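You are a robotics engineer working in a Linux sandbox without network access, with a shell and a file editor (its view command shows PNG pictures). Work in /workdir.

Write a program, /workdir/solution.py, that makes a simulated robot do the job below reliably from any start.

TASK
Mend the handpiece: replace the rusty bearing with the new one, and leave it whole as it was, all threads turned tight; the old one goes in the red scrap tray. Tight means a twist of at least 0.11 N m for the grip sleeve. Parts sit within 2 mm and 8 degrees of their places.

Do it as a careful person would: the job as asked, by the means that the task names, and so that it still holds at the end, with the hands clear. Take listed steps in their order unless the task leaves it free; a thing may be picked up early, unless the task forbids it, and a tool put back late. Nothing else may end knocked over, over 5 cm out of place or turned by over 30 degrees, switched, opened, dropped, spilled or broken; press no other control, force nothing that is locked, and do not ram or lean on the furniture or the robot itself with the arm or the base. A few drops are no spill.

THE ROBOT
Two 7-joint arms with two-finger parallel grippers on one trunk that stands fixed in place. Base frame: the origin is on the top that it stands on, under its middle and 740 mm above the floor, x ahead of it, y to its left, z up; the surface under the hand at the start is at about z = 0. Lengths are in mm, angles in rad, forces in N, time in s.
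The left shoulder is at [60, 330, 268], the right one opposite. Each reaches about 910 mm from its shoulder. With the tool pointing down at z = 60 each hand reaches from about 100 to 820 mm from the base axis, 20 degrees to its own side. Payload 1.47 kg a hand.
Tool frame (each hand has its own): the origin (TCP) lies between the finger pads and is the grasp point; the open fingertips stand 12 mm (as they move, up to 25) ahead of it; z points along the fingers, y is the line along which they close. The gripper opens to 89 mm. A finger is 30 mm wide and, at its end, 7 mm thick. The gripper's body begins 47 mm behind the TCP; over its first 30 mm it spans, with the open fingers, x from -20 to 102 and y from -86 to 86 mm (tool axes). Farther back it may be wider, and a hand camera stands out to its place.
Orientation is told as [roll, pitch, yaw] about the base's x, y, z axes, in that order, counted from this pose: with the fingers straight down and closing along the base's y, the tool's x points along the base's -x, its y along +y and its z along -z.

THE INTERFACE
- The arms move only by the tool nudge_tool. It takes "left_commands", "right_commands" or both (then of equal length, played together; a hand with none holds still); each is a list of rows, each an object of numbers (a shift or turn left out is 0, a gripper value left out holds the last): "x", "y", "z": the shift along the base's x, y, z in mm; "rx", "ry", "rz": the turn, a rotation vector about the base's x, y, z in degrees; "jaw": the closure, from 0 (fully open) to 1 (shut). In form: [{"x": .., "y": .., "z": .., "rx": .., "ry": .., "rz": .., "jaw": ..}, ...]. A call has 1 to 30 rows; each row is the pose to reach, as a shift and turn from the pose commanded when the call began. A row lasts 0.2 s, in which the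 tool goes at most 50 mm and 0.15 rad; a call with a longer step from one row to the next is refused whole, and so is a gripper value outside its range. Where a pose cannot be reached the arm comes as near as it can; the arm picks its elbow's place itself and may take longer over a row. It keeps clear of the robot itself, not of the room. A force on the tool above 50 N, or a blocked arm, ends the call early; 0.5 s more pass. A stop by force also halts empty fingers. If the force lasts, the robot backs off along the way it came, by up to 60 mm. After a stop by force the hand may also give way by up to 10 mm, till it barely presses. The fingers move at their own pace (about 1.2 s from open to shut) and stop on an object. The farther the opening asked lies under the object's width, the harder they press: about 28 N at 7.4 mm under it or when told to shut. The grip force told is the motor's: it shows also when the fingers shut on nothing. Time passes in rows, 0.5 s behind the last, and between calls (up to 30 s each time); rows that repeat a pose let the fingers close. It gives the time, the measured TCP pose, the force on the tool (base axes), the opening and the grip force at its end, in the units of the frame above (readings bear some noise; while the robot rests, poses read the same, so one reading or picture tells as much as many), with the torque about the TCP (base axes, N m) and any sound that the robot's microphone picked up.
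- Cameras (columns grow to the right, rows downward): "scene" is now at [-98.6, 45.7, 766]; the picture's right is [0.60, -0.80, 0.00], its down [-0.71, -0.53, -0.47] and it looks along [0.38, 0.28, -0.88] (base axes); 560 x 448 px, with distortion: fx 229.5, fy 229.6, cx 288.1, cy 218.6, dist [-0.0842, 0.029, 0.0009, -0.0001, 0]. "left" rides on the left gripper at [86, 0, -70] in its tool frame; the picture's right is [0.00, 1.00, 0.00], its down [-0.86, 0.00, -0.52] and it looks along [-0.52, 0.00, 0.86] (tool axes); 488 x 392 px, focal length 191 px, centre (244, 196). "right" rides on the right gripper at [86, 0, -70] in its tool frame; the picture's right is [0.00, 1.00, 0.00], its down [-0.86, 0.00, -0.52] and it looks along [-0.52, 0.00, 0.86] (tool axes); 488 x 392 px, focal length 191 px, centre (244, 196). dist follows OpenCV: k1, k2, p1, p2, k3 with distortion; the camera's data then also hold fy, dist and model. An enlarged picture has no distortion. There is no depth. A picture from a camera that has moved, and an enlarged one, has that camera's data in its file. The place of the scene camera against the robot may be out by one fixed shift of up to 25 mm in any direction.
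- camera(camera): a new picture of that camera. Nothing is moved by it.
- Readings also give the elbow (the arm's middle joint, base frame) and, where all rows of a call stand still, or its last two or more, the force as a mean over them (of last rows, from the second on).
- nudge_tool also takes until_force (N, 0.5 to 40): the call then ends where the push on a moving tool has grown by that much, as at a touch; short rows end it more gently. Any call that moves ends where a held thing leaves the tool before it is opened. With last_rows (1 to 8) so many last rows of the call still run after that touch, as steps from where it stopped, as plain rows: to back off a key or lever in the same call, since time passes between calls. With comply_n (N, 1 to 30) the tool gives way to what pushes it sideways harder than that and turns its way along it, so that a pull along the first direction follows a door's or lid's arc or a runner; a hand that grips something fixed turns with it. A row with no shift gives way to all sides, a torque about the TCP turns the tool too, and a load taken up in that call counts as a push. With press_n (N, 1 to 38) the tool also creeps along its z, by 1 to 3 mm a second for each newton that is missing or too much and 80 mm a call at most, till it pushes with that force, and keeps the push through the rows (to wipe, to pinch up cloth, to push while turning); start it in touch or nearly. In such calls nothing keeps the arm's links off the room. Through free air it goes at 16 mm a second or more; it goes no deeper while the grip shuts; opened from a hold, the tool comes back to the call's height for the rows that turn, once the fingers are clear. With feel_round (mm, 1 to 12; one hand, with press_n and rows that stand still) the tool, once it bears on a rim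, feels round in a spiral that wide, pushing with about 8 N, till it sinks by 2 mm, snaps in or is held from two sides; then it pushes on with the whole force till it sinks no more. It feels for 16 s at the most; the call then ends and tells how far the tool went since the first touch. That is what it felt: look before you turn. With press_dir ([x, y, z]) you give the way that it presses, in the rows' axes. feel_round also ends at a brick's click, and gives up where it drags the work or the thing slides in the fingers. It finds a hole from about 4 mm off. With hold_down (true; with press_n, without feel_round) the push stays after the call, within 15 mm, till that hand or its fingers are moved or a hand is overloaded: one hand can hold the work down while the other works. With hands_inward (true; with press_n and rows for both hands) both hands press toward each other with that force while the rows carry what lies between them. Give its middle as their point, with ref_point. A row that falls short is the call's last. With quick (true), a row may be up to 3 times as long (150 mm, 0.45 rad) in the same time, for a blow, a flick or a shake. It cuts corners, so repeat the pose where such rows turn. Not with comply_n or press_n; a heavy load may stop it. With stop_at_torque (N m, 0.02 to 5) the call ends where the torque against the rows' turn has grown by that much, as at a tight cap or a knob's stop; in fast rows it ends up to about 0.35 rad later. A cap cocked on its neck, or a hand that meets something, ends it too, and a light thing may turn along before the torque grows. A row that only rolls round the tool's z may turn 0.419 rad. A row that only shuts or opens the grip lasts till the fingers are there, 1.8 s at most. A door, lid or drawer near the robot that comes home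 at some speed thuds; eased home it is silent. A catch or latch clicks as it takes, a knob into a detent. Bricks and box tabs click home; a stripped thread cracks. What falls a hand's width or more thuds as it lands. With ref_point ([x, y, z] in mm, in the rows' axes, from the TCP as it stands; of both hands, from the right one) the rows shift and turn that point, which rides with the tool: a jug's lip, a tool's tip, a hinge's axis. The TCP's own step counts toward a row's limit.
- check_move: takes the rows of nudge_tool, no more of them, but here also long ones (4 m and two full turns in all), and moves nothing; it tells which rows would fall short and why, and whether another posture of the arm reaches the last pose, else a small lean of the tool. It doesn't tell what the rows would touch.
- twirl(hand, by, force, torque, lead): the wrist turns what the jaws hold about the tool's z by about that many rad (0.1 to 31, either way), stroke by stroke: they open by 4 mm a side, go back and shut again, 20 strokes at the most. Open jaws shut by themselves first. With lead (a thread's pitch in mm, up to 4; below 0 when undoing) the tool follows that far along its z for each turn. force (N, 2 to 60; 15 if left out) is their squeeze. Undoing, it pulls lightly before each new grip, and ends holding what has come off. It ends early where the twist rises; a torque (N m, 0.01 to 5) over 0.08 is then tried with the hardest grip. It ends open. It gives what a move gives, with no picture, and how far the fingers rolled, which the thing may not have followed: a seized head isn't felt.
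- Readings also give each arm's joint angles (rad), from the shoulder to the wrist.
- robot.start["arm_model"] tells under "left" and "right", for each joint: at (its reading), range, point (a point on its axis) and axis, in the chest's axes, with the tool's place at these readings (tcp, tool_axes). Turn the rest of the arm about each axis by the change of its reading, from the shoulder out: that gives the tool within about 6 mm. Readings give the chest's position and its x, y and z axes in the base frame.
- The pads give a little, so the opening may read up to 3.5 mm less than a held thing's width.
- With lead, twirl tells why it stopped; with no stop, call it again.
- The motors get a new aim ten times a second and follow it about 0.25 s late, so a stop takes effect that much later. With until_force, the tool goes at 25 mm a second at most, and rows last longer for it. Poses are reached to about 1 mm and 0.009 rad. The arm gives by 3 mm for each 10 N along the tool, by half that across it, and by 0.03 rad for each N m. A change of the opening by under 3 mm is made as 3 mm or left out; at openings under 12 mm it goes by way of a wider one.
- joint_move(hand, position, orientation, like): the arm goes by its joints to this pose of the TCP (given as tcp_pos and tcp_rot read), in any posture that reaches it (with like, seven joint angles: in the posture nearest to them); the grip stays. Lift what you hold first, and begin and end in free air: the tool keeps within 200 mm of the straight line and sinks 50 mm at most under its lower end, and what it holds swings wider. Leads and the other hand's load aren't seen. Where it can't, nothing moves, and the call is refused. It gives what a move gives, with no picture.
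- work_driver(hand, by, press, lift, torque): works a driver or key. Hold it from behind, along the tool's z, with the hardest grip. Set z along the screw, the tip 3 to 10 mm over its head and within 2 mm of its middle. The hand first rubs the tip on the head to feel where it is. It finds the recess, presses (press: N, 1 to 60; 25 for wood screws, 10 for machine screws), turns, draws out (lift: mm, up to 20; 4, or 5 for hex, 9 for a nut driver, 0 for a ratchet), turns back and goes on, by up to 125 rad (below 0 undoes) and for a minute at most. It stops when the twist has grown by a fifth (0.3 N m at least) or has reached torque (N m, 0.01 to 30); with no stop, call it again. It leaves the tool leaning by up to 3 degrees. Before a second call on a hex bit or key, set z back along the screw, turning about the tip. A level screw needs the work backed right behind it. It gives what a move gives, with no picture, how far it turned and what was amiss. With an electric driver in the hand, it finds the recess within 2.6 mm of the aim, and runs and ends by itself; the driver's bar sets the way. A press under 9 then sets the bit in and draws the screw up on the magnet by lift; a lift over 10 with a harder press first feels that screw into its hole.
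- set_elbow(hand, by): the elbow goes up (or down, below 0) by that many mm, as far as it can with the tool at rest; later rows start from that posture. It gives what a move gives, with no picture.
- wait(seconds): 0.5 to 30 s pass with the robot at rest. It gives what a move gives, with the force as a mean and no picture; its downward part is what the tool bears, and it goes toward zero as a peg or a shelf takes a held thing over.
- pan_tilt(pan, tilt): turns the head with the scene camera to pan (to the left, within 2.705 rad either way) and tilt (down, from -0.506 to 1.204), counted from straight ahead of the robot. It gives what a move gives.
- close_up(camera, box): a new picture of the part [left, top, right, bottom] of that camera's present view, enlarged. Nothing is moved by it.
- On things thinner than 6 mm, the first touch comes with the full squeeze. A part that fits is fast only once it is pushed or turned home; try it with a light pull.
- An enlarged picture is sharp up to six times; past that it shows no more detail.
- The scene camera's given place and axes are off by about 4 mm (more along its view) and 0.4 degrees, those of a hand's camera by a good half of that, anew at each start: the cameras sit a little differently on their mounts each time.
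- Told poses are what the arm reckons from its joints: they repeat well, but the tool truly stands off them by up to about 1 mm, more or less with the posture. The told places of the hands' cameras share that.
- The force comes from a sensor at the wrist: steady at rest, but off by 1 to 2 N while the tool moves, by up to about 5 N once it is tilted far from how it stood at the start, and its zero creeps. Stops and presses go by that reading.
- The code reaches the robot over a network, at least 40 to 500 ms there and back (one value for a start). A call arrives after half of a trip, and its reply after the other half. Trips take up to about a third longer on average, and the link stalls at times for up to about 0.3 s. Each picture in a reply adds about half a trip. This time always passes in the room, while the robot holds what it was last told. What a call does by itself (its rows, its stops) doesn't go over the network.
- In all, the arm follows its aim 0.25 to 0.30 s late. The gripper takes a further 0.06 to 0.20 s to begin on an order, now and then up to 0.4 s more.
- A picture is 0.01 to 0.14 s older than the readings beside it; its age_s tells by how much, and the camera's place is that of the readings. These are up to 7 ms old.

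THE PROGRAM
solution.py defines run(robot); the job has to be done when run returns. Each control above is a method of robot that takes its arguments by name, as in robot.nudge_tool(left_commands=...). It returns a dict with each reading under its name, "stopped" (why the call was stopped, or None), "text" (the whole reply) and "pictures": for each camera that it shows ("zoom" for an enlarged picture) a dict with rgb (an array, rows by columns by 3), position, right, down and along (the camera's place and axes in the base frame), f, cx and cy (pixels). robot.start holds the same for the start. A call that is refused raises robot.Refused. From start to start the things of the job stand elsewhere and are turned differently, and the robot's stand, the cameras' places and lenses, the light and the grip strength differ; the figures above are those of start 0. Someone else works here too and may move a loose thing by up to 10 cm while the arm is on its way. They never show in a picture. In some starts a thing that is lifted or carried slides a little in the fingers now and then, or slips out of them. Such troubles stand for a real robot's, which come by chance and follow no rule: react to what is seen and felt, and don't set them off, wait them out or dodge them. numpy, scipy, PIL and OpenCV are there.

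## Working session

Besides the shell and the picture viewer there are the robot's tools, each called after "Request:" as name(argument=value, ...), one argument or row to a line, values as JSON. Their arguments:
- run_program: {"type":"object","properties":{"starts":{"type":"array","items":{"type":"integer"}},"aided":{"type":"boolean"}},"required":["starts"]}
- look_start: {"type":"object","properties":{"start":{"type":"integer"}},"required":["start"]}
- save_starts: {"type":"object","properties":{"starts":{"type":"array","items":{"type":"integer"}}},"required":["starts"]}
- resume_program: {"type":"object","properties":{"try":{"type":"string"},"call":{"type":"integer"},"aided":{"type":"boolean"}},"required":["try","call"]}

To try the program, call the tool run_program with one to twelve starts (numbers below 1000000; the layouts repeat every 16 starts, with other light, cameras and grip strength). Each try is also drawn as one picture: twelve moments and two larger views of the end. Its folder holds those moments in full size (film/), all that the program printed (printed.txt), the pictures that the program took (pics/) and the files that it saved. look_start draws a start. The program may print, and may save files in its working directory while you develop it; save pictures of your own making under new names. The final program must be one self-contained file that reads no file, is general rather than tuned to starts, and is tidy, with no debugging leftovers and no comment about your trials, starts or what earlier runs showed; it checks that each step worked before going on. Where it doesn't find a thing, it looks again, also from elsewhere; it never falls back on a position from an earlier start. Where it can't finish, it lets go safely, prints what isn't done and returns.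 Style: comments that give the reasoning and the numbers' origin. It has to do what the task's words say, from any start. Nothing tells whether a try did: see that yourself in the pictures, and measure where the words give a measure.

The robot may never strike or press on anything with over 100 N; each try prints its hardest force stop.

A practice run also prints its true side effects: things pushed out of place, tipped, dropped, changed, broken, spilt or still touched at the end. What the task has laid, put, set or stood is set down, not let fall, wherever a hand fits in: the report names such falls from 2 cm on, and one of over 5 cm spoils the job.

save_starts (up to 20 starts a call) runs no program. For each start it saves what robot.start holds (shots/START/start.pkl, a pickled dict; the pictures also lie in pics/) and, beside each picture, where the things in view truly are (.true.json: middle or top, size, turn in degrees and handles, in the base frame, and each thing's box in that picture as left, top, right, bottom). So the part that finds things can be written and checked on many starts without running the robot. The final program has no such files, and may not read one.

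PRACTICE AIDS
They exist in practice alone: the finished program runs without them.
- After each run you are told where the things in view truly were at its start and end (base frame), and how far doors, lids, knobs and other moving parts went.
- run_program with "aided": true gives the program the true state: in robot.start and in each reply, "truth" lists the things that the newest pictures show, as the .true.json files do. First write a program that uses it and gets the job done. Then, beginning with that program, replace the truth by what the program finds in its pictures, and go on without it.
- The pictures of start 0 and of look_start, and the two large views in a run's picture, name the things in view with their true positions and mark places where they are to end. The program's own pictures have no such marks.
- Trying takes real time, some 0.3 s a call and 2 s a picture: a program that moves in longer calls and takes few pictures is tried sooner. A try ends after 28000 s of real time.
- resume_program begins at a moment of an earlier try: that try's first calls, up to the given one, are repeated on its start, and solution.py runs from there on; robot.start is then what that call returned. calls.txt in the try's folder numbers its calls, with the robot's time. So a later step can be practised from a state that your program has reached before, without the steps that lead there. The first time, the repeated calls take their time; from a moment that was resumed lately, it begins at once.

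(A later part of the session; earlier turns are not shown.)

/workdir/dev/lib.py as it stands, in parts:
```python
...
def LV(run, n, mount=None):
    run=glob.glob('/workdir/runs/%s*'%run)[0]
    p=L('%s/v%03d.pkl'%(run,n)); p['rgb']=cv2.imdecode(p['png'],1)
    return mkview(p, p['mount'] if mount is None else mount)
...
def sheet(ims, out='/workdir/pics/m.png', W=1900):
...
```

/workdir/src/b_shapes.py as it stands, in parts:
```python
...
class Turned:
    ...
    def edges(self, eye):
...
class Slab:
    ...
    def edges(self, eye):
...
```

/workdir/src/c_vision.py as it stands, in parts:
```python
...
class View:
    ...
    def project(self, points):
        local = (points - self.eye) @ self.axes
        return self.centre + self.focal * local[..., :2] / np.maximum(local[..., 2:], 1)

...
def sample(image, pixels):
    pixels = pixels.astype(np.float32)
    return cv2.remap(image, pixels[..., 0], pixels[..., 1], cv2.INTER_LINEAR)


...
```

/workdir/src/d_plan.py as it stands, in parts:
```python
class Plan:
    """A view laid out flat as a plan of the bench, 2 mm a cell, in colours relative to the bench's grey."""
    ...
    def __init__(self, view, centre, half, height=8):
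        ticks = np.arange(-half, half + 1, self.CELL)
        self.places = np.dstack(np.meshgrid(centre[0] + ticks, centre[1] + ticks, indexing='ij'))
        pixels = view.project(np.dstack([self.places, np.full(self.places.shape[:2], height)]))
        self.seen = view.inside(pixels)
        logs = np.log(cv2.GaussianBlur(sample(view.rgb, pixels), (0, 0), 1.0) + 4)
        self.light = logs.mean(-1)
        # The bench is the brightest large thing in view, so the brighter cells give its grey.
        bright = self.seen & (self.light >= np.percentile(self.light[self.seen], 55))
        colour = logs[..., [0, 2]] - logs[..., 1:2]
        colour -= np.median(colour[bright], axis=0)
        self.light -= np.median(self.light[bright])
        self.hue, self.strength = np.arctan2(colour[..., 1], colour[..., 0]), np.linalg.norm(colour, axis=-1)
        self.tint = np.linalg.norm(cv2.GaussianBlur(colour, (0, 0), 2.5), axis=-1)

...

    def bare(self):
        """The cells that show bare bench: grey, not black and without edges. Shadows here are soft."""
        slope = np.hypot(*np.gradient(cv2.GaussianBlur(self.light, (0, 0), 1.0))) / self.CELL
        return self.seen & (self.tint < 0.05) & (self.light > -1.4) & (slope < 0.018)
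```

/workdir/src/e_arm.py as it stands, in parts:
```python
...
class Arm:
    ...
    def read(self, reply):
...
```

```bash
cd /workdir && cat src/g_steps.py src/z_run.py
```

```text
    # ---- small moves ----

    def touch(self, height, step=0.8, force=3.0):
        """Go down to a TCP height. Returns the height at which something was met, or None."""
        arm = self.arm
        arm.move(at(arm.aim, height), step=step, rest=1, until_force=force)
        return arm.tcp[2] if arm.reply['stopped'] else None

    def ease(self, shift, limit, wring=0.0):
        """Push down or pull up by `shift`, with about `limit` at most. Returns whether it got there.

        A load along the tool bends the arm sideways too, which would jam the part: so give way.
        Wringing to and fro about the part's axis turns most of the friction away from the push.
        """
        arm, way = self.arm, math.copysign(1, shift)
        goal, straight, heights, sounds, trace = arm.tcp[2] + shift, arm.aim_tool, [], False, []
        pivot = self.in_hand.origin if self.held else np.zeros(3)
        for stroke in range(60):
            load, to_go = arm.force - self.unloaded, way * (goal - arm.tcp[2])
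            spare = limit + way * load[2]
            heights.append(way * arm.tcp[2])
            trace.append('%.1f:%.1f(%.0f)' % (arm.tcp[2], load[2], np.hypot(*load[:2])))
            if to_go < 0.3 or sounds or (stroke > 2 and spare < 3 and heights[-1] - heights[-4] < 0.5):
                break
            # The arm gives by 0.3 mm a newton along the tool and by half of that across it.
            step = np.clip(0.3 * spare, -1, 3.0 if wring and limit > 12 else 1.2)
            aside = 0.12 * load[:2] * (np.hypot(*load[:2]) > 1)
            tool = turn(wring * (-1) ** stroke * UP) @ straight
            place = arm.aim + (arm.aim_tool - tool) @ pivot + np.r_[aside, way * step]
            arm.move(place, tool, step=1.5, rest=2, loaded=True)
            sounds = arm.heard('pop') or arm.heard('snap')
            self.check_hold()
        LOG('ease', wring, ' '.join(trace))
        if wring:
            load = arm.force - self.unloaded
            arm.move(arm.aim + (arm.aim_tool - straight) @ pivot + [0.12, 0.12, 0.25] * load, straight, rest=1, loaded=True)
        return to_go < 0.3 or sounds

    def grip(self, part, foot):
        """Shut the fingers on a part that stands upright with its foot at a place."""
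        arm = self.arm
        self.unloaded = arm.force.copy()
        arm.fingers(0)
        if abs(arm.opening - part.width) > 2:
            width = arm.opening
            arm.fingers(max(width, part.width) + 14)
            raise Trouble('the fingers closed to %.1f mm on the %s' % (width, part.name))
        # The pads centre the part along y.
        self.held, self.in_hand = part, Pose((foot - arm.tcp) @ arm.tool * [1, 0, 1], UPRIGHT)

    def release(self):
        self.arm.fingers(self.held.width + 14)
        self.held = None

    def check_hold(self):
        part = self.held
        if part and abs(self.arm.opening - part.width) > 2.5:
            self.held = None
            raise Trouble('the %s is no longer in the fingers' % part.name)

    def see_held(self):
        """Measure how the held part sits in the fingers, as it may have slid or swung since the grip."""
        arm, part = self.arm, self.held
        self.check_hold()
        middle = self.in_hand(part.shape.height / 2 * UP)
        view = arm.look(arm.tcp + arm.tool @ middle, 0.45 * part.shape.height + 13)
        pads = min(part.lead - 15, part.shape.height / 2 + 20) * UP
        pieces = [(part.shape, -pads)]
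        guess = Pose(view.tcp + view.tool @ self.in_hand(pads - 3 * UP), view.tool @ self.in_hand.axes)
        # One camera can hardly tell a shift toward it from one along the fingers. Weight pulls along
        # the fingers, so anything else is believed only where it fits clearly better.
        slid = fit(view, pieces, guess, [0, 0.6, 6, 0.015, 0, 0])
        swung = fit(view, pieces, guess, [2, 0.6, 6, 0.015, 0.2, 0])
        found = swung if swung.match > slid.match + 0.12 else slid
        for f in (slid, swung):
            LOG('held', part.name, (f(-pads) - view.tcp) @ view.tool, 'tilt', np.degrees((view.tool.T @ f.axes)[:2, 2]), f.match, 'was', self.in_hand.origin)
        if found.match > 0.35:
            self.in_hand = Pose((found(-pads) - view.tcp) @ view.tool, view.tool.T @ found.axes)

    def carry_to(self, foot, bearing):
        """Move so that the held part stands upright with its foot at a place."""
        lean = np.cross(self.in_hand.axes[:, 2], -UP)
        tool = facing(bearing) @ turn(lean * (np.linalg.norm(lean) > 0.07))
        self.arm.settle(foot - tool @ self.in_hand.origin, tool)
        self.check_hold()

    def foot_height(self):
        return (self.arm.tcp + self.arm.tool @ self.in_hand.origin)[2]

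    def lower(self, foot_height, **options):
        """Lower the held part's foot to a height. Returns the foot's height at a touch, or None."""
        met = self.touch(self.arm.tcp[2] + foot_height - self.foot_height(), **options)
        self.check_hold()
        return None if met is None else self.foot_height()

    # ---- at the handpiece ----

    def see_axis(self):
        """Look where the spindle's top is; the arm's own error changes a little with its posture."""
        known = self.axis_for[self.arm]
        view = self.arm.look(known((SPINDLE_TOP - 6) * UP), 20)
        found = fit(view, self.handpiece(), known, [2, 2, 0, 0, 0, 0])
        LOG('axis', found(SPINDLE_TOP * UP) - known(SPINDLE_TOP * UP), found.match)
        self.axis = at((found if found.match > 0.4 else known)(SPINDLE_TOP * UP), 0)

    def see_height(self, part, low, high):
        """The height of a part's foot on the spindle, looked for between two heights; None if not seen."""
        middle, half = (low + high) / 2, (high - low) / 2
        view = self.arm.look(at(self.axis, middle + part.shape.height / 2), 0.45 * part.shape.height + 0.7 * half + 12)
        shape = part.shape.above(SPINDLE_TOP + 2 - part.seat) if part is BUR else part.shape
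        upright = turn(self.arm.bearing() * UP)    # its x points to the camera
        found = fit(view, alone(shape), Pose(at(self.axis, middle), upright), [0, 0.6, half, 0, 0, 0])
        LOG('height', part.name, found.origin - self.axis, found.match)
        return found.origin[2] if found.match > 0.3 else None

    def grip_on_spindle(self, part, foot, lead, roll=None):
        arm = self.arm
        if arm.opening < part.width + 10:
            arm.fingers(part.width + 14)
        if roll is not None:
            arm.swing(at(self.axis, arm.aim[2]), arm.polar(self.axis)[0] + roll)
        arm.settle(at(self.axis, arm.aim[2]), facing(arm.bearing()))
        if foot + lead > arm.aim[2]:
            arm.move(at(self.axis, foot + lead), rest=1)
        elif self.touch(foot + lead, step=5, force=6) is not None:
            raise Trouble('the fingers met something on the way to the %s' % part.name)
        self.grip(part, at(self.axis, foot))

    def come_to_handpiece(self, part):
        """Bring the open hand over the handpiece, and look where that stands."""
        self.travel(self.axis, self.work_bearing)
        self.arm.fingers(part.width + 14)
        self.arm.move(at(self.axis, 222), rest=1)
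        self.see_axis()

    def take_off(self, part):
        arm = self.arm
        self.come_to_handpiece(part)
        foot = self.see_height(part, part.seat - 2, SPINDLE_TOP if part is OLD else part.seat + 8)
        if foot is None:
            raise Trouble('the %s is not seen on the handpiece' % part.name)
        if abs(foot - part.seat) < 1.2:
            foot = part.seat
        if part is OLD:
            foot = self.wring_up(foot)
        if part is SLEEVE:
            self.unscrew(foot)
        else:
            self.grip_on_spindle(part, foot, part.lead)
        if part is CAP and not self.pull_cap():
            self.jack_cap()
        clear = SPINDLE_TOP + 3
        while self.foot_height() < clear - 1:
            if part is OLD:
                moved = self.ease(clear - self.foot_height(), 15, wring=0.6)
            else:
                moved = self.ease(1.5, 10) or self.ease(2.5, 15, wring=0.4)
                if moved and abs(arm.force[2] - self.unloaded[2]) < 2.5:
                    arm.move(arm.aim + max(clear - self.foot_height(), 0) * UP, step=3, rest=1, until_force=4)
            if not moved:
                self.release()
                raise Trouble('the %s does not come off' % part.name)
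        self.mounted.remove(part)
        arm.move(arm.aim + 12 * UP)
        self.check_hold()

    def wring_up(self, foot):
        """Work the old bearing up near the spindle's top. It creeps in the pads, so grip deep and anew."""
        for _ in range(6):
            if foot > SPINDLE_TOP - 10:
                break
            self.grip_on_spindle(OLD, foot, 18)
            self.ease(min(SPINDLE_TOP - 6 - foot, 17), 17, wring=0.6)
            self.release()
            foot = self.see_height(OLD, foot - 1, SPINDLE_TOP) or foot
        return foot

    def pull_cap(self):
        """Pull the held cap out of its snap fit. Returns False where the pads slip first."""
        self.ease(1.2, 26)
        pull = self.unloaded[2] - self.arm.force[2]
        if pull > 7:
            self.arm.move(self.arm.aim - 0.3 * pull * UP, step=2, rest=1, loaded=True)
            self.release()
        return pull <= 7

    def jack_cap(self):
        """Lift a tight cap by the sleeve, which ends 1 mm under it and rises by 1 mm a turn; grip it."""
        self.grip_on_spindle(SLEEVE, SLEEVE.seat, SLEEVE.lead, -STROKE / 2)
        for _ in range(5):
            self.twirl(-1)
            if self.arm.heard('pop'):
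                break
        self.release()
        self.arm.move(at(self.axis, CAP.seat + CAP.lead + 4), facing(self.work_bearing))
        self.arm.fingers(CAP.width + 14)
        self.grip_on_spindle(CAP, self.see_height(CAP, CAP.seat - 1, CAP.seat + 8) or CAP.seat + 1, CAP.lead)

    def twirl(self, way, **options):
        """One stroke on the sleeve, 1 to screw it down and -1 to undo it, with the camera kept facing
        away from the arm's base. Returns what the robot tells of it."""
        arm = self.arm
        begin = facing(arm.polar(self.axis)[0] + way * STROKE / 2)
        if np.linalg.norm(turn_vector(begin @ arm.tool.T)) > 0.3:
            if arm.opening < SLEEVE.width + 5:
                arm.fingers(SLEEVE.width + 12)
            arm.swing(at(self.axis, arm.aim[2]), arm.polar(self.axis)[0] + way * STROKE / 2)
        return arm.do('twirl', by=way * STROKE, force=30 if way < 0 else 20, lead=way, **options)['text']

    def unscrew(self, foot):
        """Undo the sleeve's thread of three turns, and end holding it."""
        arm = self.arm
        self.grip_on_spindle(SLEEVE, foot, SLEEVE.lead, -STROKE / 2)
        for _ in range(10):
            if 'come off' in self.twirl(-1):
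                self.in_hand.origin[0] = 0
                return
        self.release()
        raise Trouble('the grip sleeve does not come off its thread')

    def put_on(self, part):
        """Thread the held part over the spindle's top, or the bur into it, and let it go there."""
        arm = self.arm
        bearing = self.work_bearing
        self.travel(self.axis, bearing)
        self.see_held()
        self.carry_to(at(self.axis, SPINDLE_TOP + 15), bearing)
        self.see_axis()
        # The chamfers catch a part that is up to 0.9 mm off; from the rim, try again a little aside.
        for radius, angle in [(0, 0)] + [(1.0, k * 1.05) for k in range(6)] + [(2.0, k * 0.63) for k in range(10)]:
            aside = radius * np.array([math.cos(bearing + angle), math.sin(bearing + angle), 0])
            self.carry_to(at(self.axis + aside, SPINDLE_TOP + 5), bearing)
            self.unloaded = arm.force.copy()
            met = self.lower(SPINDLE_TOP - 5, step=0.6)
            LOG('entry', part.name, aside, met)
            if met is None or self.ease(-3, 15 if part is NEW else 8, wring=0.4):
                break
        else:
            raise Trouble('the %s does not go on' % part.name)
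        self.push_down(part)
        self.mounted.append(part)

    def push_down(self, part):
        """Take the held part down the spindle as far as it goes by the grip alone, and let it go."""
        if part is NEW:
            self.ease(part.seat - 1 - self.foot_height(), 17, wring=0.6)
        else:
            goal = part.seat + part.rests
            while self.foot_height() > goal + 1:
                if self.foot_height() < goal + 6 or self.lower(goal + 4, step=2.5, force=4) is None:
                    self.lower(goal - 1.5, step=0.6)
                if self.foot_height() > goal + 1 and not self.ease(-min(self.foot_height() - goal, 4), 10, wring=0.3):
                    break
            if part is BUR:
                self.ease(-3, 8)
        LOG('down', part.name, self.foot_height())
        self.release()

    def seat(self, part):
        """See that a part on the spindle is down on its seat, and make it fast there."""
        arm = self.arm
        if apart(arm.aim, self.axis) > 10 or arm.aim[2] > 230:
            self.come_to_handpiece(part)
        for _ in range(4):
            foot = self.see_height(part, part.seat - 2, SPINDLE_TOP if part is NEW else part.seat + 16)
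            if foot is None:
                raise Trouble('the %s is not seen on the handpiece' % part.name)
            if foot < part.seat + part.rests + (1.5 if part.rests else 1.0):
                break
            self.grip_on_spindle(part, foot, part.lead)
            self.push_down(part)
        else:
            raise Trouble('the %s does not go down to its seat' % part.name)
        if part is SLEEVE:
            self.screw(foot)
        if part is CAP:
            self.snap_on()

    def screw(self, foot):
        """Screw the sleeve down and tight, and measure the twist that it then holds."""
        arm = self.arm
        self.grip_on_spindle(SLEEVE, foot, SLEEVE.lead, STROKE / 2)
        for _ in range(11):
            if 'torque asked' in self.twirl(1, torque=0.16):
                break
        self.release()
        foot = self.see_height(SLEEVE, SLEEVE.seat - 2, SLEEVE.seat + 6)
        if foot is None or foot > SLEEVE.seat + 1:
            raise Trouble('the grip sleeve is not down on its thread')
        zero, trace = arm.twist, []
        self.grip_on_spindle(SLEEVE, SLEEVE.seat, SLEEVE.lead)
        for _ in range(15):
            arm.move(arm.aim, turn(-0.005 * UP) @ arm.aim_tool, rest=2, loaded=True)
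            twist = arm.twist - zero
            trace.append('%.3f:%.2f' % (math.atan2(arm.tool[1, 0], arm.tool[0, 0]), twist))
            if twist > 0.14:
                break
        LOG('twist', ' '.join(trace))
        self.release()
        if twist < 0.125:
            raise Trouble('the grip sleeve is not tight')

    def snap_on(self):
        """Press the cap home with the shut fingertips: that takes more than the pads can hold."""
        arm = self.arm
        above = at(self.axis, SPINDLE_TOP + 8 + FINGERTIP)
        arm.move(above, facing(self.work_bearing))
        arm.fingers(0)
        arm.settle(above)
        self.unloaded = arm.force.copy()
        LOG('press from', self.touch(SPINDLE_TOP + FINGERTIP - 2, step=1.0))
        snapped = self.ease(-4, 42)
        LOG('pressed', arm.tcp[2] - SPINDLE_TOP - FINGERTIP, snapped)
        arm.move(above, step=3, loaded=True)
        arm.settle(above)
        arm.fingers(CAP.width + 14)
        self.see_height(CAP, CAP.seat - 2, CAP.seat + 4)
        if not snapped:
            raise Trouble('the dust cap does not snap home')

    # ---- on the bench ----

    def free_spot(self, part, plan, near):
        """A bare place near the handpiece with room for the hand all round."""
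        places = plan.places

        def gap(other):
            return np.linalg.norm(places - other[:2], axis=-1)

        bare = cv2.distanceTransform(np.pad(plan.bare(), 1).astype(np.uint8), cv2.DIST_L2, 5)[1:-1, 1:-1] * plan.CELL
        wants = [(bare, 40), (gap(self.axis), 115), (gap(self.board.origin), 105), (gap(self.tray.origin), 95),
                 (gap(self.arm.shoulder), 215), (-gap(self.arm.shoulder), -640), (gap(np.zeros(2)), 190)]
        wants += [(gap(spot), 90 if SLEEVE in (part, other) else 55) for other, (spot, _) in self.parked.items()]
        cost = gap(near) + sum(8 * np.maximum(least - value, 0) for value, least in wants) + 1000 * (bare < 22)
        LOG('spot cost', float(cost.min()), places[np.unravel_index(cost.argmin(), cost.shape)])
        return at(places[np.unravel_index(cost.argmin(), cost.shape)], 0)

    def set_down(self, foot, bearing):
        part = self.held
        self.carry_to(foot + 30 * UP, bearing)
        self.see_held()
        self.carry_to(foot + 14 * UP, bearing)
        met = self.lower(foot[2] - 8, step=1.0)
        LOG('set down', part.name, met)
        if met is None or met > foot[2] + 10:
            raise Trouble('the %s did not meet its ground' % part.name)
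        if self.in_hand.origin[2] < FINGERTIP + 0.5:
            self.arm.move(self.arm.aim + 1.0 * UP)    # it was the fingertips that touched: don't drag them
        self.release()

    def park(self):
        part, spot = self.held, self.free_spot(self.held, self.plan, self.axis)
        self.travel(spot, self.best_bearing(at(spot, part.lead), self.arm.bearing()))
        spot = self.free_spot(part, Plan(self.arm.look(spot, 170), spot, 120, 0), spot)
        bearing = self.best_bearing(at(spot, part.lead), self.arm.bearing())
        if apart(spot, self.arm.aim) > 5 or abs(wrap(bearing - self.arm.bearing())) > 0.1:
            self.travel(spot, bearing)
        self.set_down(spot, bearing)
        self.parked[part] = (spot, bearing)

    def pick(self, part, place, bearing):
        arm = self.arm
        self.travel(place, bearing)
        arm.fingers(part.width + 14)
        above = place[2] + part.shape.height + FINGERTIP + 16
        arm.move(at(place, above), rest=1)
        view = arm.look(place + part.shape.height / 2 * UP, 0.4 * part.shape.height + 16)
        found = fit(view, alone(part.shape), Pose(place), [7, 7, 0, 0, 0, 0])
        LOG('pick', part.name, found.origin - place, found.match)
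        if found.match < 0.3:
            raise Trouble('the %s is not where it was' % part.name)
        arm.settle(at(found.origin, above))
        if self.touch(place[2] + max(part.lead, FINGERTIP + 1 - place[2]), step=3, force=5) is not None:
            raise Trouble('the fingers met something on the way to the %s' % part.name)
        self.grip(part, found.origin)
        self.parked.pop(part, None)
        arm.move(arm.aim + 22 * UP, step=3, until_force=8)
        self.check_hold()

    def over_board(self, offset, height):
        for _ in range(3):
            place = self.board(offset)
            bearing = self.best_bearing(at(place, height), self.work_bearing)
            self.travel(place, bearing)
            found = Plan(self.arm.look(at(place, 8), 170), place, 160).find('board')[0]
            LOG('board again', found.origin, found.match)
            if found.match > 0.4:
                self.board = self.fit_board(found)
                if apart(self.board(offset), place) < 6:
                    return self.board(offset), bearing
        raise Trouble('the parts board was not found')

    def park_bur(self):
        place, bearing = self.over_board(BUR_BLOCK, 70)
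        self.carry_to(at(place, BLOCK_TOP + 15), bearing)
        self.see_held()
        found = fit(self.arm.look(at(place, BLOCK_TOP), 28), BOARD[:4], self.board, [4, 4, 0, 0, 0, 0.04])
        LOG('block', found(BUR_BLOCK) - place, found.match)
        place = found(BUR_BLOCK)
        self.carry_to(at(place, BLOCK_TOP + 5), bearing)
        met = self.lower(BLOCK_FLOOR - 3, step=1.0)
        LOG('bur in block', met)
        if met is None or met > BLOCK_FLOOR + 8:
            raise Trouble('the bur did not go into its block')
        self.release()
        self.parked[BUR] = (at(place, BLOCK_FLOOR), bearing)

    def fetch_bur(self):
        place, bearing = self.over_board(BUR_BLOCK, 70)
        arm = self.arm
        arm.fingers(24)
        arm.settle(at(place, 110))
        arm.look(at(place, 40), 30)
        self.touch(BLOCK_FLOOR + BUR.lead, step=3, force=5)
        self.grip(BUR, at(place, BLOCK_FLOOR))
        del self.parked[BUR]
        arm.move(arm.aim + 30 * UP, step=3, until_force=8)
        self.check_hold()

    def scrap(self):
        for _ in range(3):
            place = self.tray.origin
            bearing = self.best_bearing(at(place, 29), self.arm.bearing())
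            self.travel(place, bearing)
            found = Plan(self.arm.look(at(place, 8), 170), place, 160, 12).find('tray')[0]
            LOG('tray again', found.origin, found.match)
            if found.match > 0.4:
                self.tray = found
                if apart(found.origin, place) < 8:
                    break
        self.set_down(at(place, TRAY_FLOOR + max(FINGERTIP - self.in_hand.origin[2], 0)), bearing)
        self.arm.move(self.arm.aim + 30 * UP, rest=1)
        self.arm.look(at(place, 6), 50)

    # ---- the order of work ----

    def remove(self, part):
        goal = {BUR: [at(self.board(BUR_BLOCK), 70)], OLD: [at(self.tray.origin, 29)]}.get(part, [])
        if not self.held:
            self.choose_arm(at(self.axis, 120), *goal)
            if part not in self.mounted:
                self.find_loose(part)
            self.take_off(part)
        {BUR: self.park_bur, OLD: self.scrap}.get(part, self.park)()

    def install(self, part):
        if part not in self.mounted:
            if not self.held:
                source = {BUR: [at(self.board(BUR_BLOCK), 70)], NEW: [at(self.board(BEARING_PEG), 40)]}.get(part, [])
                self.choose_arm(at(self.axis, 120), *source)
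                if part is NEW:
                    place, bearing = self.over_board(BEARING_PEG, 40)
                    self.pick(NEW, at(place, PEG_SHOULDER), bearing)
                elif part not in self.parked:
                    self.find_loose(part)
                elif part is BUR:
                    self.fetch_bur()
                else:
                    self.pick(part, *self.parked[part])
            self.put_on(part)
        self.seat(part)

    def find_loose(self, part):
        self.rise()
        self.arm.fingers(88)
        self.arm.look()
        self.use(self.arm, self.axis, 0.35)
        self.arm.look()
        raise SystemError('lost')

    def persist(self, step, part):
        for attempt in range(3):
            LOG('==== step', step.__name__, part.name, attempt)
            try:
                return step(part)
            except Trouble as trouble:
                LOG('TROUBLE', trouble)
                last = trouble
                self.arm.look()
                self.rise()
        raise last

    def work(self):
        self.survey()
        for part in (BUR, CAP, SLEEVE, COLLAR, OLD):
            self.persist(self.remove, part)
        for part in (NEW, COLLAR, SLEEVE, CAP, BUR):
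            self.persist(self.install, part)
        self.use(self.arm, self.axis)
        self.arm.look()
        print('done')


def run(robot):
    Job(robot).work()
```

```bash
cd /workdir && cat dev/build.sh dev/footer.py dev/tail.py dev/lg.sh dev/lib.py dev/ov.py; ls runs shots | head -100
```

```text
#!/bin/sh
# build.sh [extra files]: solution.py = src + dev hooks + extra
cd /workdir; cat src/[a-z]_*.py dev/footer.py "$@" dev/tail.py > solution.py

# ---- development hooks ----
import pickle as _pk, time as _tm
_n = [0]
_log = open('log.txt', 'w')
def LOG(*a):
    _log.write(' '.join(str(np.round(x, 2).tolist()) if isinstance(x, (np.ndarray, float, np.floating)) else str(x) for x in a) + '\n'); _log.flush()
_vinit = View.__init__
def _vi(self, picture, arm):
    _vinit(self, picture, arm)
    _n[0] += 1; self.id = _n[0]
    d = {k: picture[k] for k in ('position', 'right', 'down', 'along', 'f', 'cx', 'cy')}
    d.update(png=cv2.imencode('.png', np.asarray(picture['rgb'], np.uint8))[1], pose=(arm.tcp, arm.tool), w=arm.opening, mount=arm.mount.copy(), lens=(arm.lens, arm.lens_axes))
    _pk.dump(d, open('v%03d.pkl' % _n[0], 'wb'))
    LOG('view', _n[0])
View.__init__ = _vi
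_read = Arm.read
def _rd(self, reply):
    _read(self, reply)
    txt = [l for l in reply.get('text', '').split('\n') if l.strip() and 'joints allow' not in l and 'force on the tool changed' not in l and not l.startswith(('time_s', 'left_', 'right_', 'chest', 'head pan'))]
    if not reply.get('pictures'):
        LOG('  %s t%.0f c%d' % (self.side[0], reply['time_s'], _calls[0]), self.tcp, 'b%.0f' % math.degrees(math.atan2(self.tool[1, 0], self.tool[0, 0])), 'tilt', (1000*self.tool[:2, 2]).round(), 'F', self.force, 'q137', np.array(self.joints)[[0, 2, 6]].round(1), 'w', self.opening, ' | '.join(txt)[:400])
    return reply
Arm.read = _rd
_truth = {}
def _tr(reply):
    out = []
    for t in reply.get('truth') or []:
        v = (tuple(t.get('centre', t.get('top', ()))), t.get('tilt'))
        if _truth.get(t['name']) != v: out.append('%s %s tilt %s' % (t['name'], list(map(int, v[0])), v[1]))
        _truth[t['name']] = v
    if out: LOG('   TRUE', '; '.join(out))
class _Spy:
    def __init__(s, r): s._r = r; s.n = 0; _tr(r.start)
    def __getattr__(s, k):
        f = getattr(s._r, k)
        if not callable(f) or k == 'Refused': return f
        def g(**kw):
            rep = f(**kw); s.n += 1; _calls[0] = s.n; _tr(rep); return rep
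        return g
_calls = [0]
_fit = fit; _refine = refine; _depth = [0]; _fits = []
def _keep(views, pieces, pose):
    names = {id(v): k for k, v in globals().items() if isinstance(v, (Turned, Slab))}
    _fits.append(([getattr(v, 'id', 0) for v in views], [(names.get(id(s)), o) for s, o in pieces], pose.origin.copy(), pose.axes.copy(), pose.match))
    _pk.dump(_fits, open('fits.pkl', 'wb'))
def fit(view, pieces, pose, span):
    _depth[0] += 1
    try: r = _fit(view, pieces, pose, span)
    finally: _depth[0] -= 1
    _keep([view], pieces, r); return r
def refine(views, pieces, *a, **k):
    r = _refine(views, pieces, *a, **k)
    if not _depth[0]: _keep(views, pieces, r[0])
    return r

_run = run
def run(robot):
    import traceback
    try: _run(_Spy(robot))
    except Exception as e:
        LOG(traceback.format_exc()); print('EXC', repr(e)[:200])
#!/bin/sh
# lg.sh run [width] [T]: the log without plain moves (T: with truth)
grep -v '^  [lr] t.*w [0-9.]* $' /workdir/runs/$1/log.txt | grep -v "^   TRUE${3:+XX}" | grep -v '^  File\|^    \|^Traceback' | awk '/^view/{v=$2; next} {print (/^  /?"":"v" v " ") $0}' | cut -c1-${2:-300}
import glob, pickle, time
exec("".join(open(_f).read() for _f in sorted(glob.glob("/workdir/src/[a-y]_*.py"))))
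def L(f): return pickle.load(open(f,'rb'))
from types import SimpleNamespace as NS
_N=np.array([[0,1,0],[-0.856,0,-0.517],[-0.517,0,0.856]]).T; _u,_,_vt=np.linalg.svd(_N); NOM=(np.array([86,0,-70.]),_u@_vt)
def mkview(p, mount):
    l=p.get('lens',NOM)
    return View(p, NS(tcp=p['pose'][0],tool=p['pose'][1],opening=p['w'],lens=l[0],lens_axes=l[1],mount=mount))
def oldview(f, mount=np.zeros(6)): return mkview(L(f), mount)
def LV(run, n, mount=None):
    run=glob.glob('/workdir/runs/%s*'%run)[0]
    p=L('%s/v%03d.pkl'%(run,n)); p['rgb']=cv2.imdecode(p['png'],1)
    return mkview(p, p['mount'] if mount is None else mount)
def draw(view, items, scale=2, crop=True, gain=True, tag=''):
    im=np.clip(255*(view.rgb/max(np.percentile(view.rgb,99),1))**0.6,0,255).astype(np.uint8)[...,::-1]
    im=cv2.resize(im,None,fx=scale,fy=scale,interpolation=cv2.INTER_CUBIC); allp=[]
    for pieces,pose in items:
        e=pose.edges(pieces,view)
        if not len(e[0]): continue
        px,n=pose.outline(e,view); allp.append(px)
        for q in px: cv2.circle(im,tuple(((q+0.5)*scale*16-8).astype(int)),14,(0,255,0),-1,cv2.LINE_AA,4)
    if crop and allp:
        a=np.vstack(allp); lo=np.maximum((a.min(0)-15)*scale,0).astype(int); hi=((a.max(0)+15)*scale).astype(int)
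        im=im[lo[1]:hi[1],lo[0]:hi[0]].copy()
    cv2.putText(im,tag,(2,12),0,0.45,(0,255,255))
    return im
def sheet(ims, out='/workdir/pics/m.png', W=1900):
    rows=[[]]
    for i in ims:
        if sum(j.shape[1]+4 for j in rows[-1])+i.shape[1]>W and rows[-1]: rows.append([])
        rows[-1].append(i)
    R=[]
    for r in rows:
        H=max(i.shape[0] for i in r); x=np.hstack([np.pad(i,((0,H-i.shape[0]+4),(0,4),(0,0))) for i in r]); R.append(x)
    W=max(r.shape[1] for r in R)
    cv2.imwrite(out,np.vstack([np.pad(r,((0,0),(0,W-r.shape[1]),(0,0))) for r in R]))
def one(shape,z=0): return [(shape,np.array([0,0,z],float))]
def LOG(*a): pass
"""ov.py run scale view...: overlays of the last (or best) fit made on each view"""
from lib import *
import sys
run=sys.argv[1]; sc=float(sys.argv[2]); d=glob.glob('/workdir/runs/%s*'%run)[0]; F=L(d+'/fits.pkl'); ims=[]
for a in sys.argv[3:]:
    n=int(a.rstrip('f')); v=LV(run,n); fs=[f for f in F if f[0]==[n]]
    items=[]
    if fs:
        f=fs[-1] if len(fs)<3 else max(fs,key=lambda f:f[4])
        items=[([(globals()[s],o) for s,o in f[1] if s],Pose(f[2],f[3]))]
    ims.append(draw(v,items,sc,crop=not a.endswith('f'),tag='%s %d %.2f'%(run,n,f[4] if fs else 0)))
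sheet(ims)
runs:
002_start0
003_start0
004_start0
005_start0
005_start4
005_start9
006_start0
007_start0
008_start0
009_start2
010_start0
011_start0
012_start0
013_start0
014_start0
015_start0
016_start0
017_start0
018_start0
019_start0
020_start0
021_start0
022_start0
023_start0
023_start1
023_start10
023_start11
023_start3
023_start4
023_start7
023_start9
024_start0
025_start12
025_start13
025_start3
025_start4
026_start3
027_start3
028_start3
028_start4
029_start3
030_start3
031_start1
031_start12
031_start3
031_start6
032_start12
033_start12
034_start0
034_start12
034_start14
034_start4
034_start6
034_start9
035_start0

shots:
0
1
10
11
12
13
14
15
2
3
4
5
6
7
8
9
```

View /workdir/start0/pics/000_scene.png

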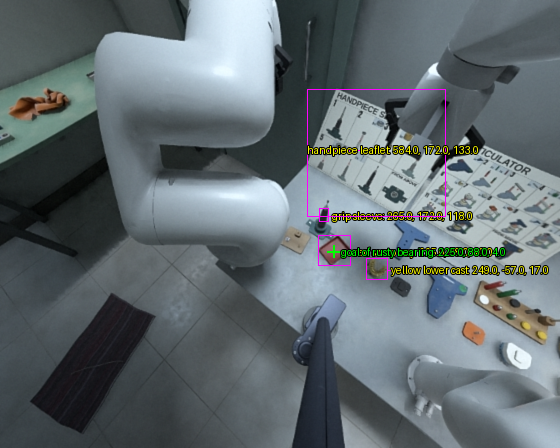

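```bash
cd /workdir && ls runs/034_start12 | head -20; ls runs/034_start12/film; cat shots/0/pics/*scene*.true.json | head -c 3500; nproc; free -g
```

```text
calls.txt
film
film.png
fits.pkl
log.txt
pics
printed.txt
solution.py
v001.pkl
v002.pkl
v003.pkl
v004.pkl
v005.pkl
v006.pkl
v007.pkl
v008.pkl
v009.pkl
v010.pkl
v011.pkl
v012.pkl
00_0s.png
01_37s.png
02_75s.png
03_114s.png
04_164s.png
05_245s.png
06_380s.png
07_537s.png
08_698s.png
09_822s.png
10_968s.png
11_1104s.png
{"time_s": 0.0, "things": [{"name": "new bearing", "centre": [158.0, 237.0, 21.0], "size": [13.0, 12.0, 5.0], "yaw": -82.0, "tilt": 0, "foot_top_z": [18.0, 23.0]}, {"name": "trimming bur", "centre": [265.0, 172.0, 169.0], "size": [6.0, 6.0, 52.0], "yaw": -90.0, "tilt": 0, "foot_top_z": [143.0, 195.0]}, {"name": "grip sleeve", "centre": [265.0, 172.0, 118.0], "size": [25.0, 24.0, 64.0], "yaw": -90.0, "tilt": 0, "foot_top_z": [86.0, 150.0], "box": [319, 208, 328, 221]}, {"name": "dust cap", "centre": [265.0, 172.0, 156.0], "size": [13.0, 13.0, 10.0], "yaw": -90.0, "tilt": 0, "foot_top_z": [151.0, 161.0]}, {"name": "scrap", "top": [225.0, 88.0, 4.0], "size": [84.0, 64.0], "yaw": -18.0}, {"name": "red scrap tray", "centre": [225.0, 88.0, 10.0], "size": [90.0, 70.0, 20.0], "yaw": -18.0, "tilt": 0, "foot_top_z": [0.0, 20.0], "box": [318, 235, 350, 265]}, {"name": "yellow lower cast", "centre": [249.0, -57.0, 17.0], "size": [59.0, 54.0, 33.0], "yaw": -90.0, "tilt": 0, "foot_top_z": [0.0, 33.0], "box": [366, 258, 387, 279]}, {"name": "handpiece leaflet", "centre": [584.0, 172.0, 133.0], "size": [420.0, 193.0, 265.0], "yaw": -90.0, "tilt": 0, "foot_top_z": [0.0, 265.0], "box": [307, 89, 445, 216]}]}2
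               total        used        free      shared  buff/cache   available
Mem:               3           0           3           0           0           3
Swap:              0           0           0
```

```bash
cd /workdir && dev/lg.sh 034_start12 200 | tail -40; ls runs/034_start12/*.pkl | tail -3; cat py; cat dev/t_bare.py
```

```text
v54 ease 0.6 176.3:3.5(0) 175.6:7.7(2) 174.3:11.1(2) 172.4:9.3(3) 170.2:11.1(2) 168.5:10.6(2) 166.8:10.7(2) 164.6:10.5(1) 163.0:10.2(1) 161.0:10.3(2) 159.0:11.1(2) 157.3:11.6(2) 155.3:11.4(2) 153.4:10
v54 down new bearing 122.85
v55 height new bearing [0.15, 0.19, 124.18] 0.57
v55 ==== step install collar 0
v56 pick collar [-0.43, -0.16, 0.0] 0.92
v57 held collar [0.19, -0.0, 26.26] tilt [0.0, -0.1] 0.9 was [0.19, -0.0, 26.3]
v57 held collar [-0.09, -0.01, 26.52] tilt [0.13, -0.11] 0.9 was [0.19, -0.0, 26.3]
v58 axis [-0.3, 0.21, 0.0] 0.67
v58 entry collar [0.0, -0.0, 0.0] None
v58 down collar 129.04
v59 height collar [0.03, 0.04, 128.49] 0.7
v59 ==== step install grip sleeve 0
v60 pick grip sleeve [-0.12, -0.12, 0.0] 0.83
v61 held grip sleeve [-0.1, -0.16, 36.1] tilt [0.0, 0.09] 0.83 was [-0.1, 0.0, 35.8]
v61 held grip sleeve [-0.66, -0.1, 36.21] tilt [0.3, 0.04] 0.87 was [-0.1, 0.0, 35.8]
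v62 axis [-0.16, -0.3, -0.0] 0.66
v62 entry grip sleeve [0.0, -0.0, 0.0] None
v62 ease 0.3 153.6:-0.4(0) 152.1:-0.2(0) 151.5:-0.3(1) 150.2:-0.3(0) 149.0:-0.4(1)
v62 down grip sleeve 88.6
v63 height grip sleeve [0.19, 0.25, 88.82] 0.66
  l t968 c443 [265.3, 172.7, 125.3] b-121 tilt [1.0, 2.0] F [-0.5, -0.6, 0.7] q137 [0.8, -0.1, -1.4] w 35.5 fingers rolled: 2.897 | strokes: 2
  l t983 c445 [264.9, 172.1, 124.5] b-121 tilt [5.0, 1.0] F [-0.4, -0.5, 0.7] q137 [0.8, -0.1, -1.4] w 36.0 fingers rolled: 2.897 | strokes: 2
  l t998 c447 [264.8, 172.1, 123.8] b-121 tilt [1.0, -3.0] F [-0.4, -0.7, 1.0] q137 [0.8, -0.1, -1.4] w 35.2 fingers rolled: 2.897 | strokes: 2
  l t1013 c449 [265.2, 172.7, 123.8] b-121 tilt [-2.0, 1.0] F [-0.1, -0.6, 0.6] q137 [0.8, -0.1, -1.4] w 36.0 fingers rolled: 2.897 | strokes: 2
  l t1028 c451 [265.0, 172.6, 124.2] b-121 tilt [5.0, 3.0] F [-0.2, -0.5, 0.4] q137 [0.8, -0.1, -1.4] w 36.0 fingers rolled: 2.897 | strokes: 2
  l t1043 c453 [264.9, 171.9, 123.4] b-121 tilt [2.0, -1.0] F [-0.4, -0.7, 0.8] q137 [0.8, -0.1, -1.4] w 35.2 fingers rolled: 2.897 | strokes: 2
  l t1064 c455 [265.0, 172.2, 123.0] b-38 tilt [-3.0, -0.0] F [-0.2, -0.5, 0.7] q137 [0.5, 0.2, -0.1] w 36.8 fingers rolled: 1.414 | strokes: 3 | stopped: the twist at the wrist rose to the torque ask
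v64 height grip sleeve [0.18, 0.24, 85.83] 0.55
v64 twist -0.660:0.16
v64 ==== step install dust cap 0
v65 pick dust cap [1.9, -3.19, 0.0] 0.04
v65 TROUBLE the dust cap is not where it was
v66 ==== step install dust cap 1
v67 pick dust cap [-0.04, -3.14, 0.0] 0.04
v67 TROUBLE the dust cap is not where it was
v68 ==== step install dust cap 2
v69 pick dust cap [2.75, -1.71, 0.0] 0.04
v69 TROUBLE the dust cap is not where it was
v70 <run_path>.Trouble: the dust cap is not where it was
v70 
runs/034_start12/v068.pkl
runs/034_start12/v069.pkl
runs/034_start12/v070.pkl
#!/bin/sh
cd /workdir; PYTHONPATH=$PYTHONPATH:/workdir/dev:/workdir exec python3 "$@"
from lib import *
import sys
ims=[]
for run,n,c,half,h in (('034_start12',1,(300,100),400,8),('034_start12',33,(362,110),200,0),('034_start12',37,(180,94),200,0),('034_start12',41,(282,286),200,0),('034_start14',1,(300,100),400,8),('031_start3',24,(378,152),200,0)):
    v=LV(run,n); p=Plan(v,np.array(c,float),half,h)
    im=sample(v.rgb,v.project(np.dstack([p.places,np.full(p.places.shape[:2],h)])))
    im=np.clip(255*(im/np.percentile(im,99))**0.7,0,255).astype(np.uint8)[...,::-1]
    b=p.bare(); m=im.copy(); m[b]=(m[b]*0.6+np.array([0,100,0])).astype(np.uint8)
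    k=600//im.shape[0] if half<300 else 1
    x=np.hstack([im[::-1,::-1],m[::-1,::-1]]); ims.append(cv2.resize(x,(900,450)))
sheet(ims)
```

```bash
cd /workdir && ./py dev/ov.py 034_start12 1.2 66f 68f 70f 41f 37f 33f
```

```text
(no output)
```

View /workdir/pics/m.png

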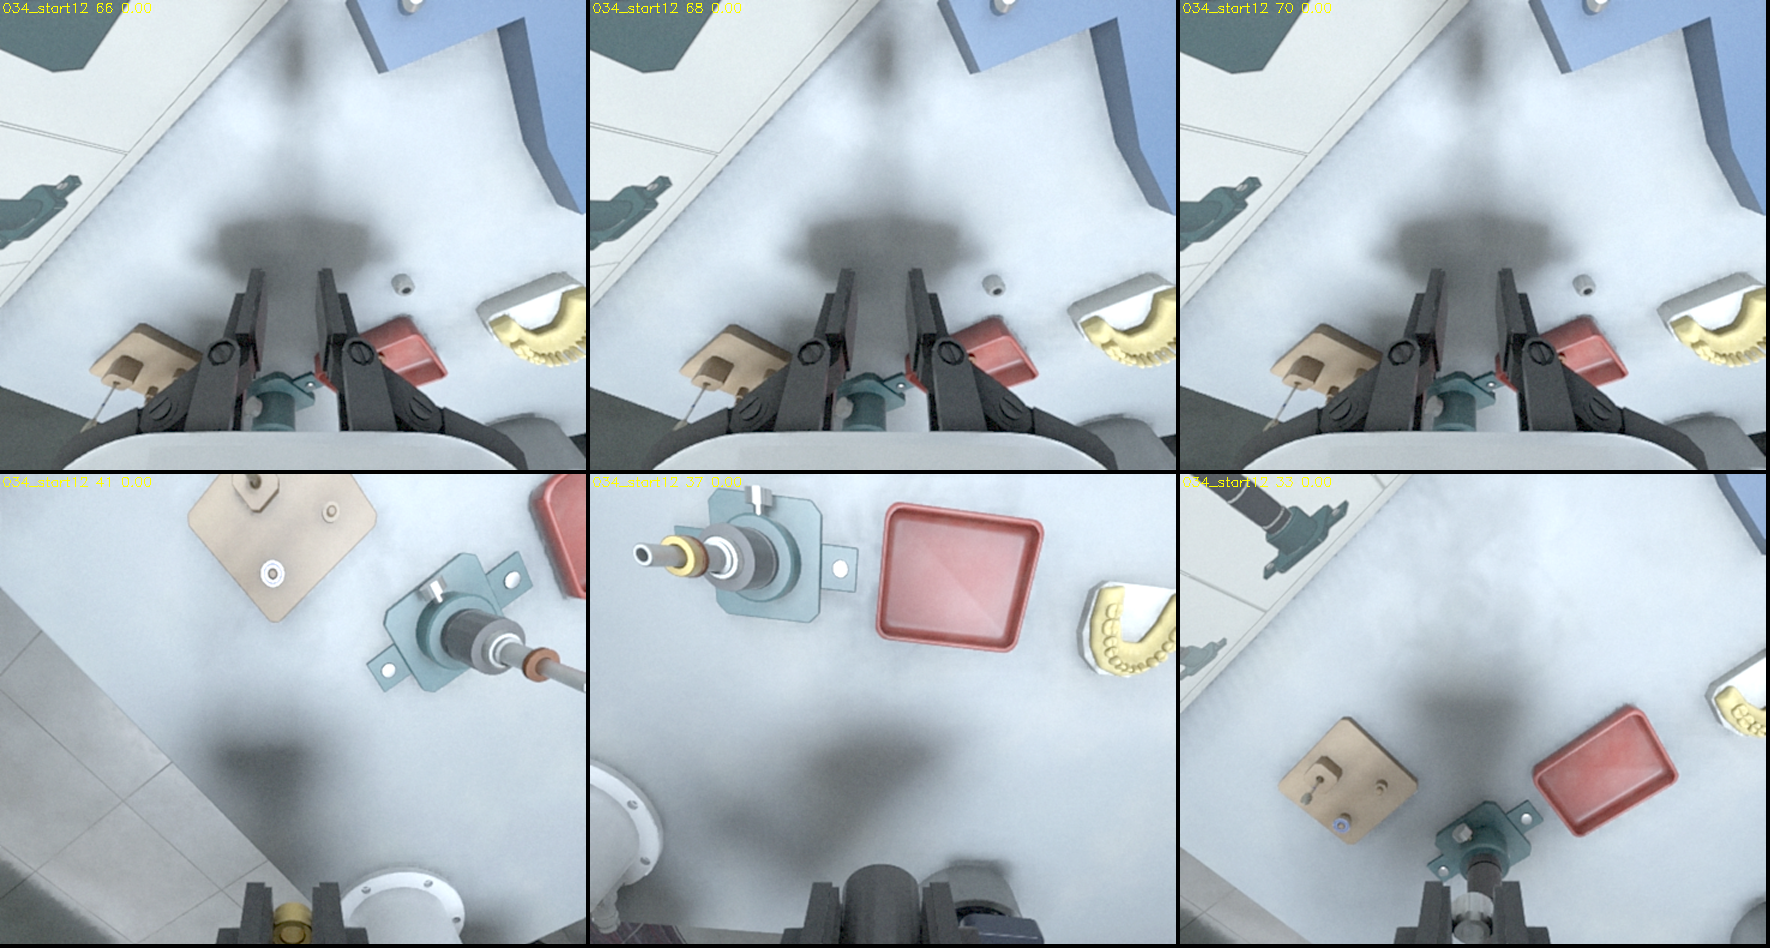

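```bash
cd /workdir && python3 - <<'EOF'
import re
p='src/d_plan.py'; s=open(p).read()
i=s.index('    def bare(self):')
s=s[:i]+'''    def detail(self):
        """How much fine detail each cell shows. Things have sharp edges; shadows here are soft."""
        fine = self.logs - cv2.GaussianBlur(self.logs, (0, 0), 1.5)
        return np.sqrt(cv2.GaussianBlur((fine ** 2).mean(-1), (0, 0), 1.5))

    def bare(self):
        """The cells that show bare bench: grey, not black and without edges."""
        return self.seen & (self.tint < 0.09) & (self.light > -1.4) & (self.detail() < 0.016)


'''
s=s.replace("logs = np.log(","self.logs = logs = np.log(")
open(p,'w').write(s)
EOF
grep -n "spot cost" runs/03[14]*/log.txt | head -20
cat > dev/t_bare.py <<'EOF'
from lib import *
import sys
ims=[]
for run,n,c,half,h in (('034_start12',1,(300,100),330,8),('034_start14',1,(300,100),330,8),('031_start3',1,(300,100),330,8),('034_start9',1,(300,100),330,8),('034_start4',2,(300,400),330,8),('031_start1',1,(300,100),330,8),('034_start12',33,(362,110),200,0),('034_start12',37,(180,94),200,0),('034_start12',41,(282,286),200,0),('031_start3',24,(378,152),200,0),('034_start12',66,(378,52),200,0)):
    v=LV(run,n); p=Plan(v,np.array(c,float),half,h)
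    im=sample(v.rgb,v.project(np.dstack([p.places,np.full(p.places.shape[:2],h)])))
    im=np.clip(255*(im/np.percentile(im,99))**0.7,0,255).astype(np.uint8)[...,::-1]
    b=p.bare(); m=im.copy(); m[b]=(m[b]*0.6+np.array([0,100,0])).astype(np.uint8)
    d=p.detail(); print(run,n,np.percentile(d[p.seen],[10,30,50]).round(4))
    x=m[::-1,::-1]; ims.append(cv2.resize(x,(470,470)))
sheet(ims)
EOF
./py dev/t_bare.py
```

```text
runs/031_start3/log.txt:119:spot cost 115.01 [374.0, 136.0]
runs/031_start3/log.txt:127:spot cost 115.19 [304.0, 64.0]
runs/031_start3/log.txt:171:spot cost 115.05 [378.0, 152.0]
runs/031_start3/log.txt:181:spot cost 154.91 [410.0, 226.0]
runs/031_start3/log.txt:216:spot cost 115.05 [372.0, 130.0]
runs/031_start3/log.txt:224:spot cost 153.61 [358.0, 50.0]
runs/034_start12/log.txt:249:spot cost 115.03 [362.0, 110.0]
runs/034_start12/log.txt:256:spot cost 63.53 [392.0, 54.0]
runs/034_start12/log.txt:308:spot cost 115.01 [180.0, 94.0]
runs/034_start12/log.txt:316:spot cost 146.31 [186.0, 10.0]
runs/034_start12/log.txt:358:spot cost 115.0 [282.0, 286.0]
runs/034_start12/log.txt:366:spot cost 69.97 [342.0, 322.0]
runs/034_start14/log.txt:115:spot cost 115.01 [380.0, 170.0]
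runs/034_start14/log.txt:122:spot cost 56.84 [422.0, 132.0]
runs/034_start14/log.txt:189:spot cost 115.01 [278.0, 58.0]
runs/034_start14/log.txt:198:spot cost 50.0 [326.0, 72.0]
runs/034_start14/log.txt:244:spot cost 115.01 [380.0, 172.0]
runs/034_start14/log.txt:251:spot cost 64.56 [362.0, 234.0]
034_start12 1 [0.0015 0.0021 0.0036]
034_start14 1 [0.0013 0.0021 0.0036]
031_start3 1 [0.0014 0.0021 0.0037]
034_start9 1 [0.0035 0.0048 0.0081]
034_start4 2 [0.0021 0.0037 0.0149]
031_start1 1 [0.0015 0.0021 0.0036]
034_start12 33 [0.002  0.0035 0.0075]
034_start12 37 [0.0019 0.003  0.0047]
034_start12 41 [0.0019 0.0033 0.0057]
031_start3 24 [0.002  0.0034 0.01  ]
034_start12 66 [0.0029 0.0092 0.0294]
```

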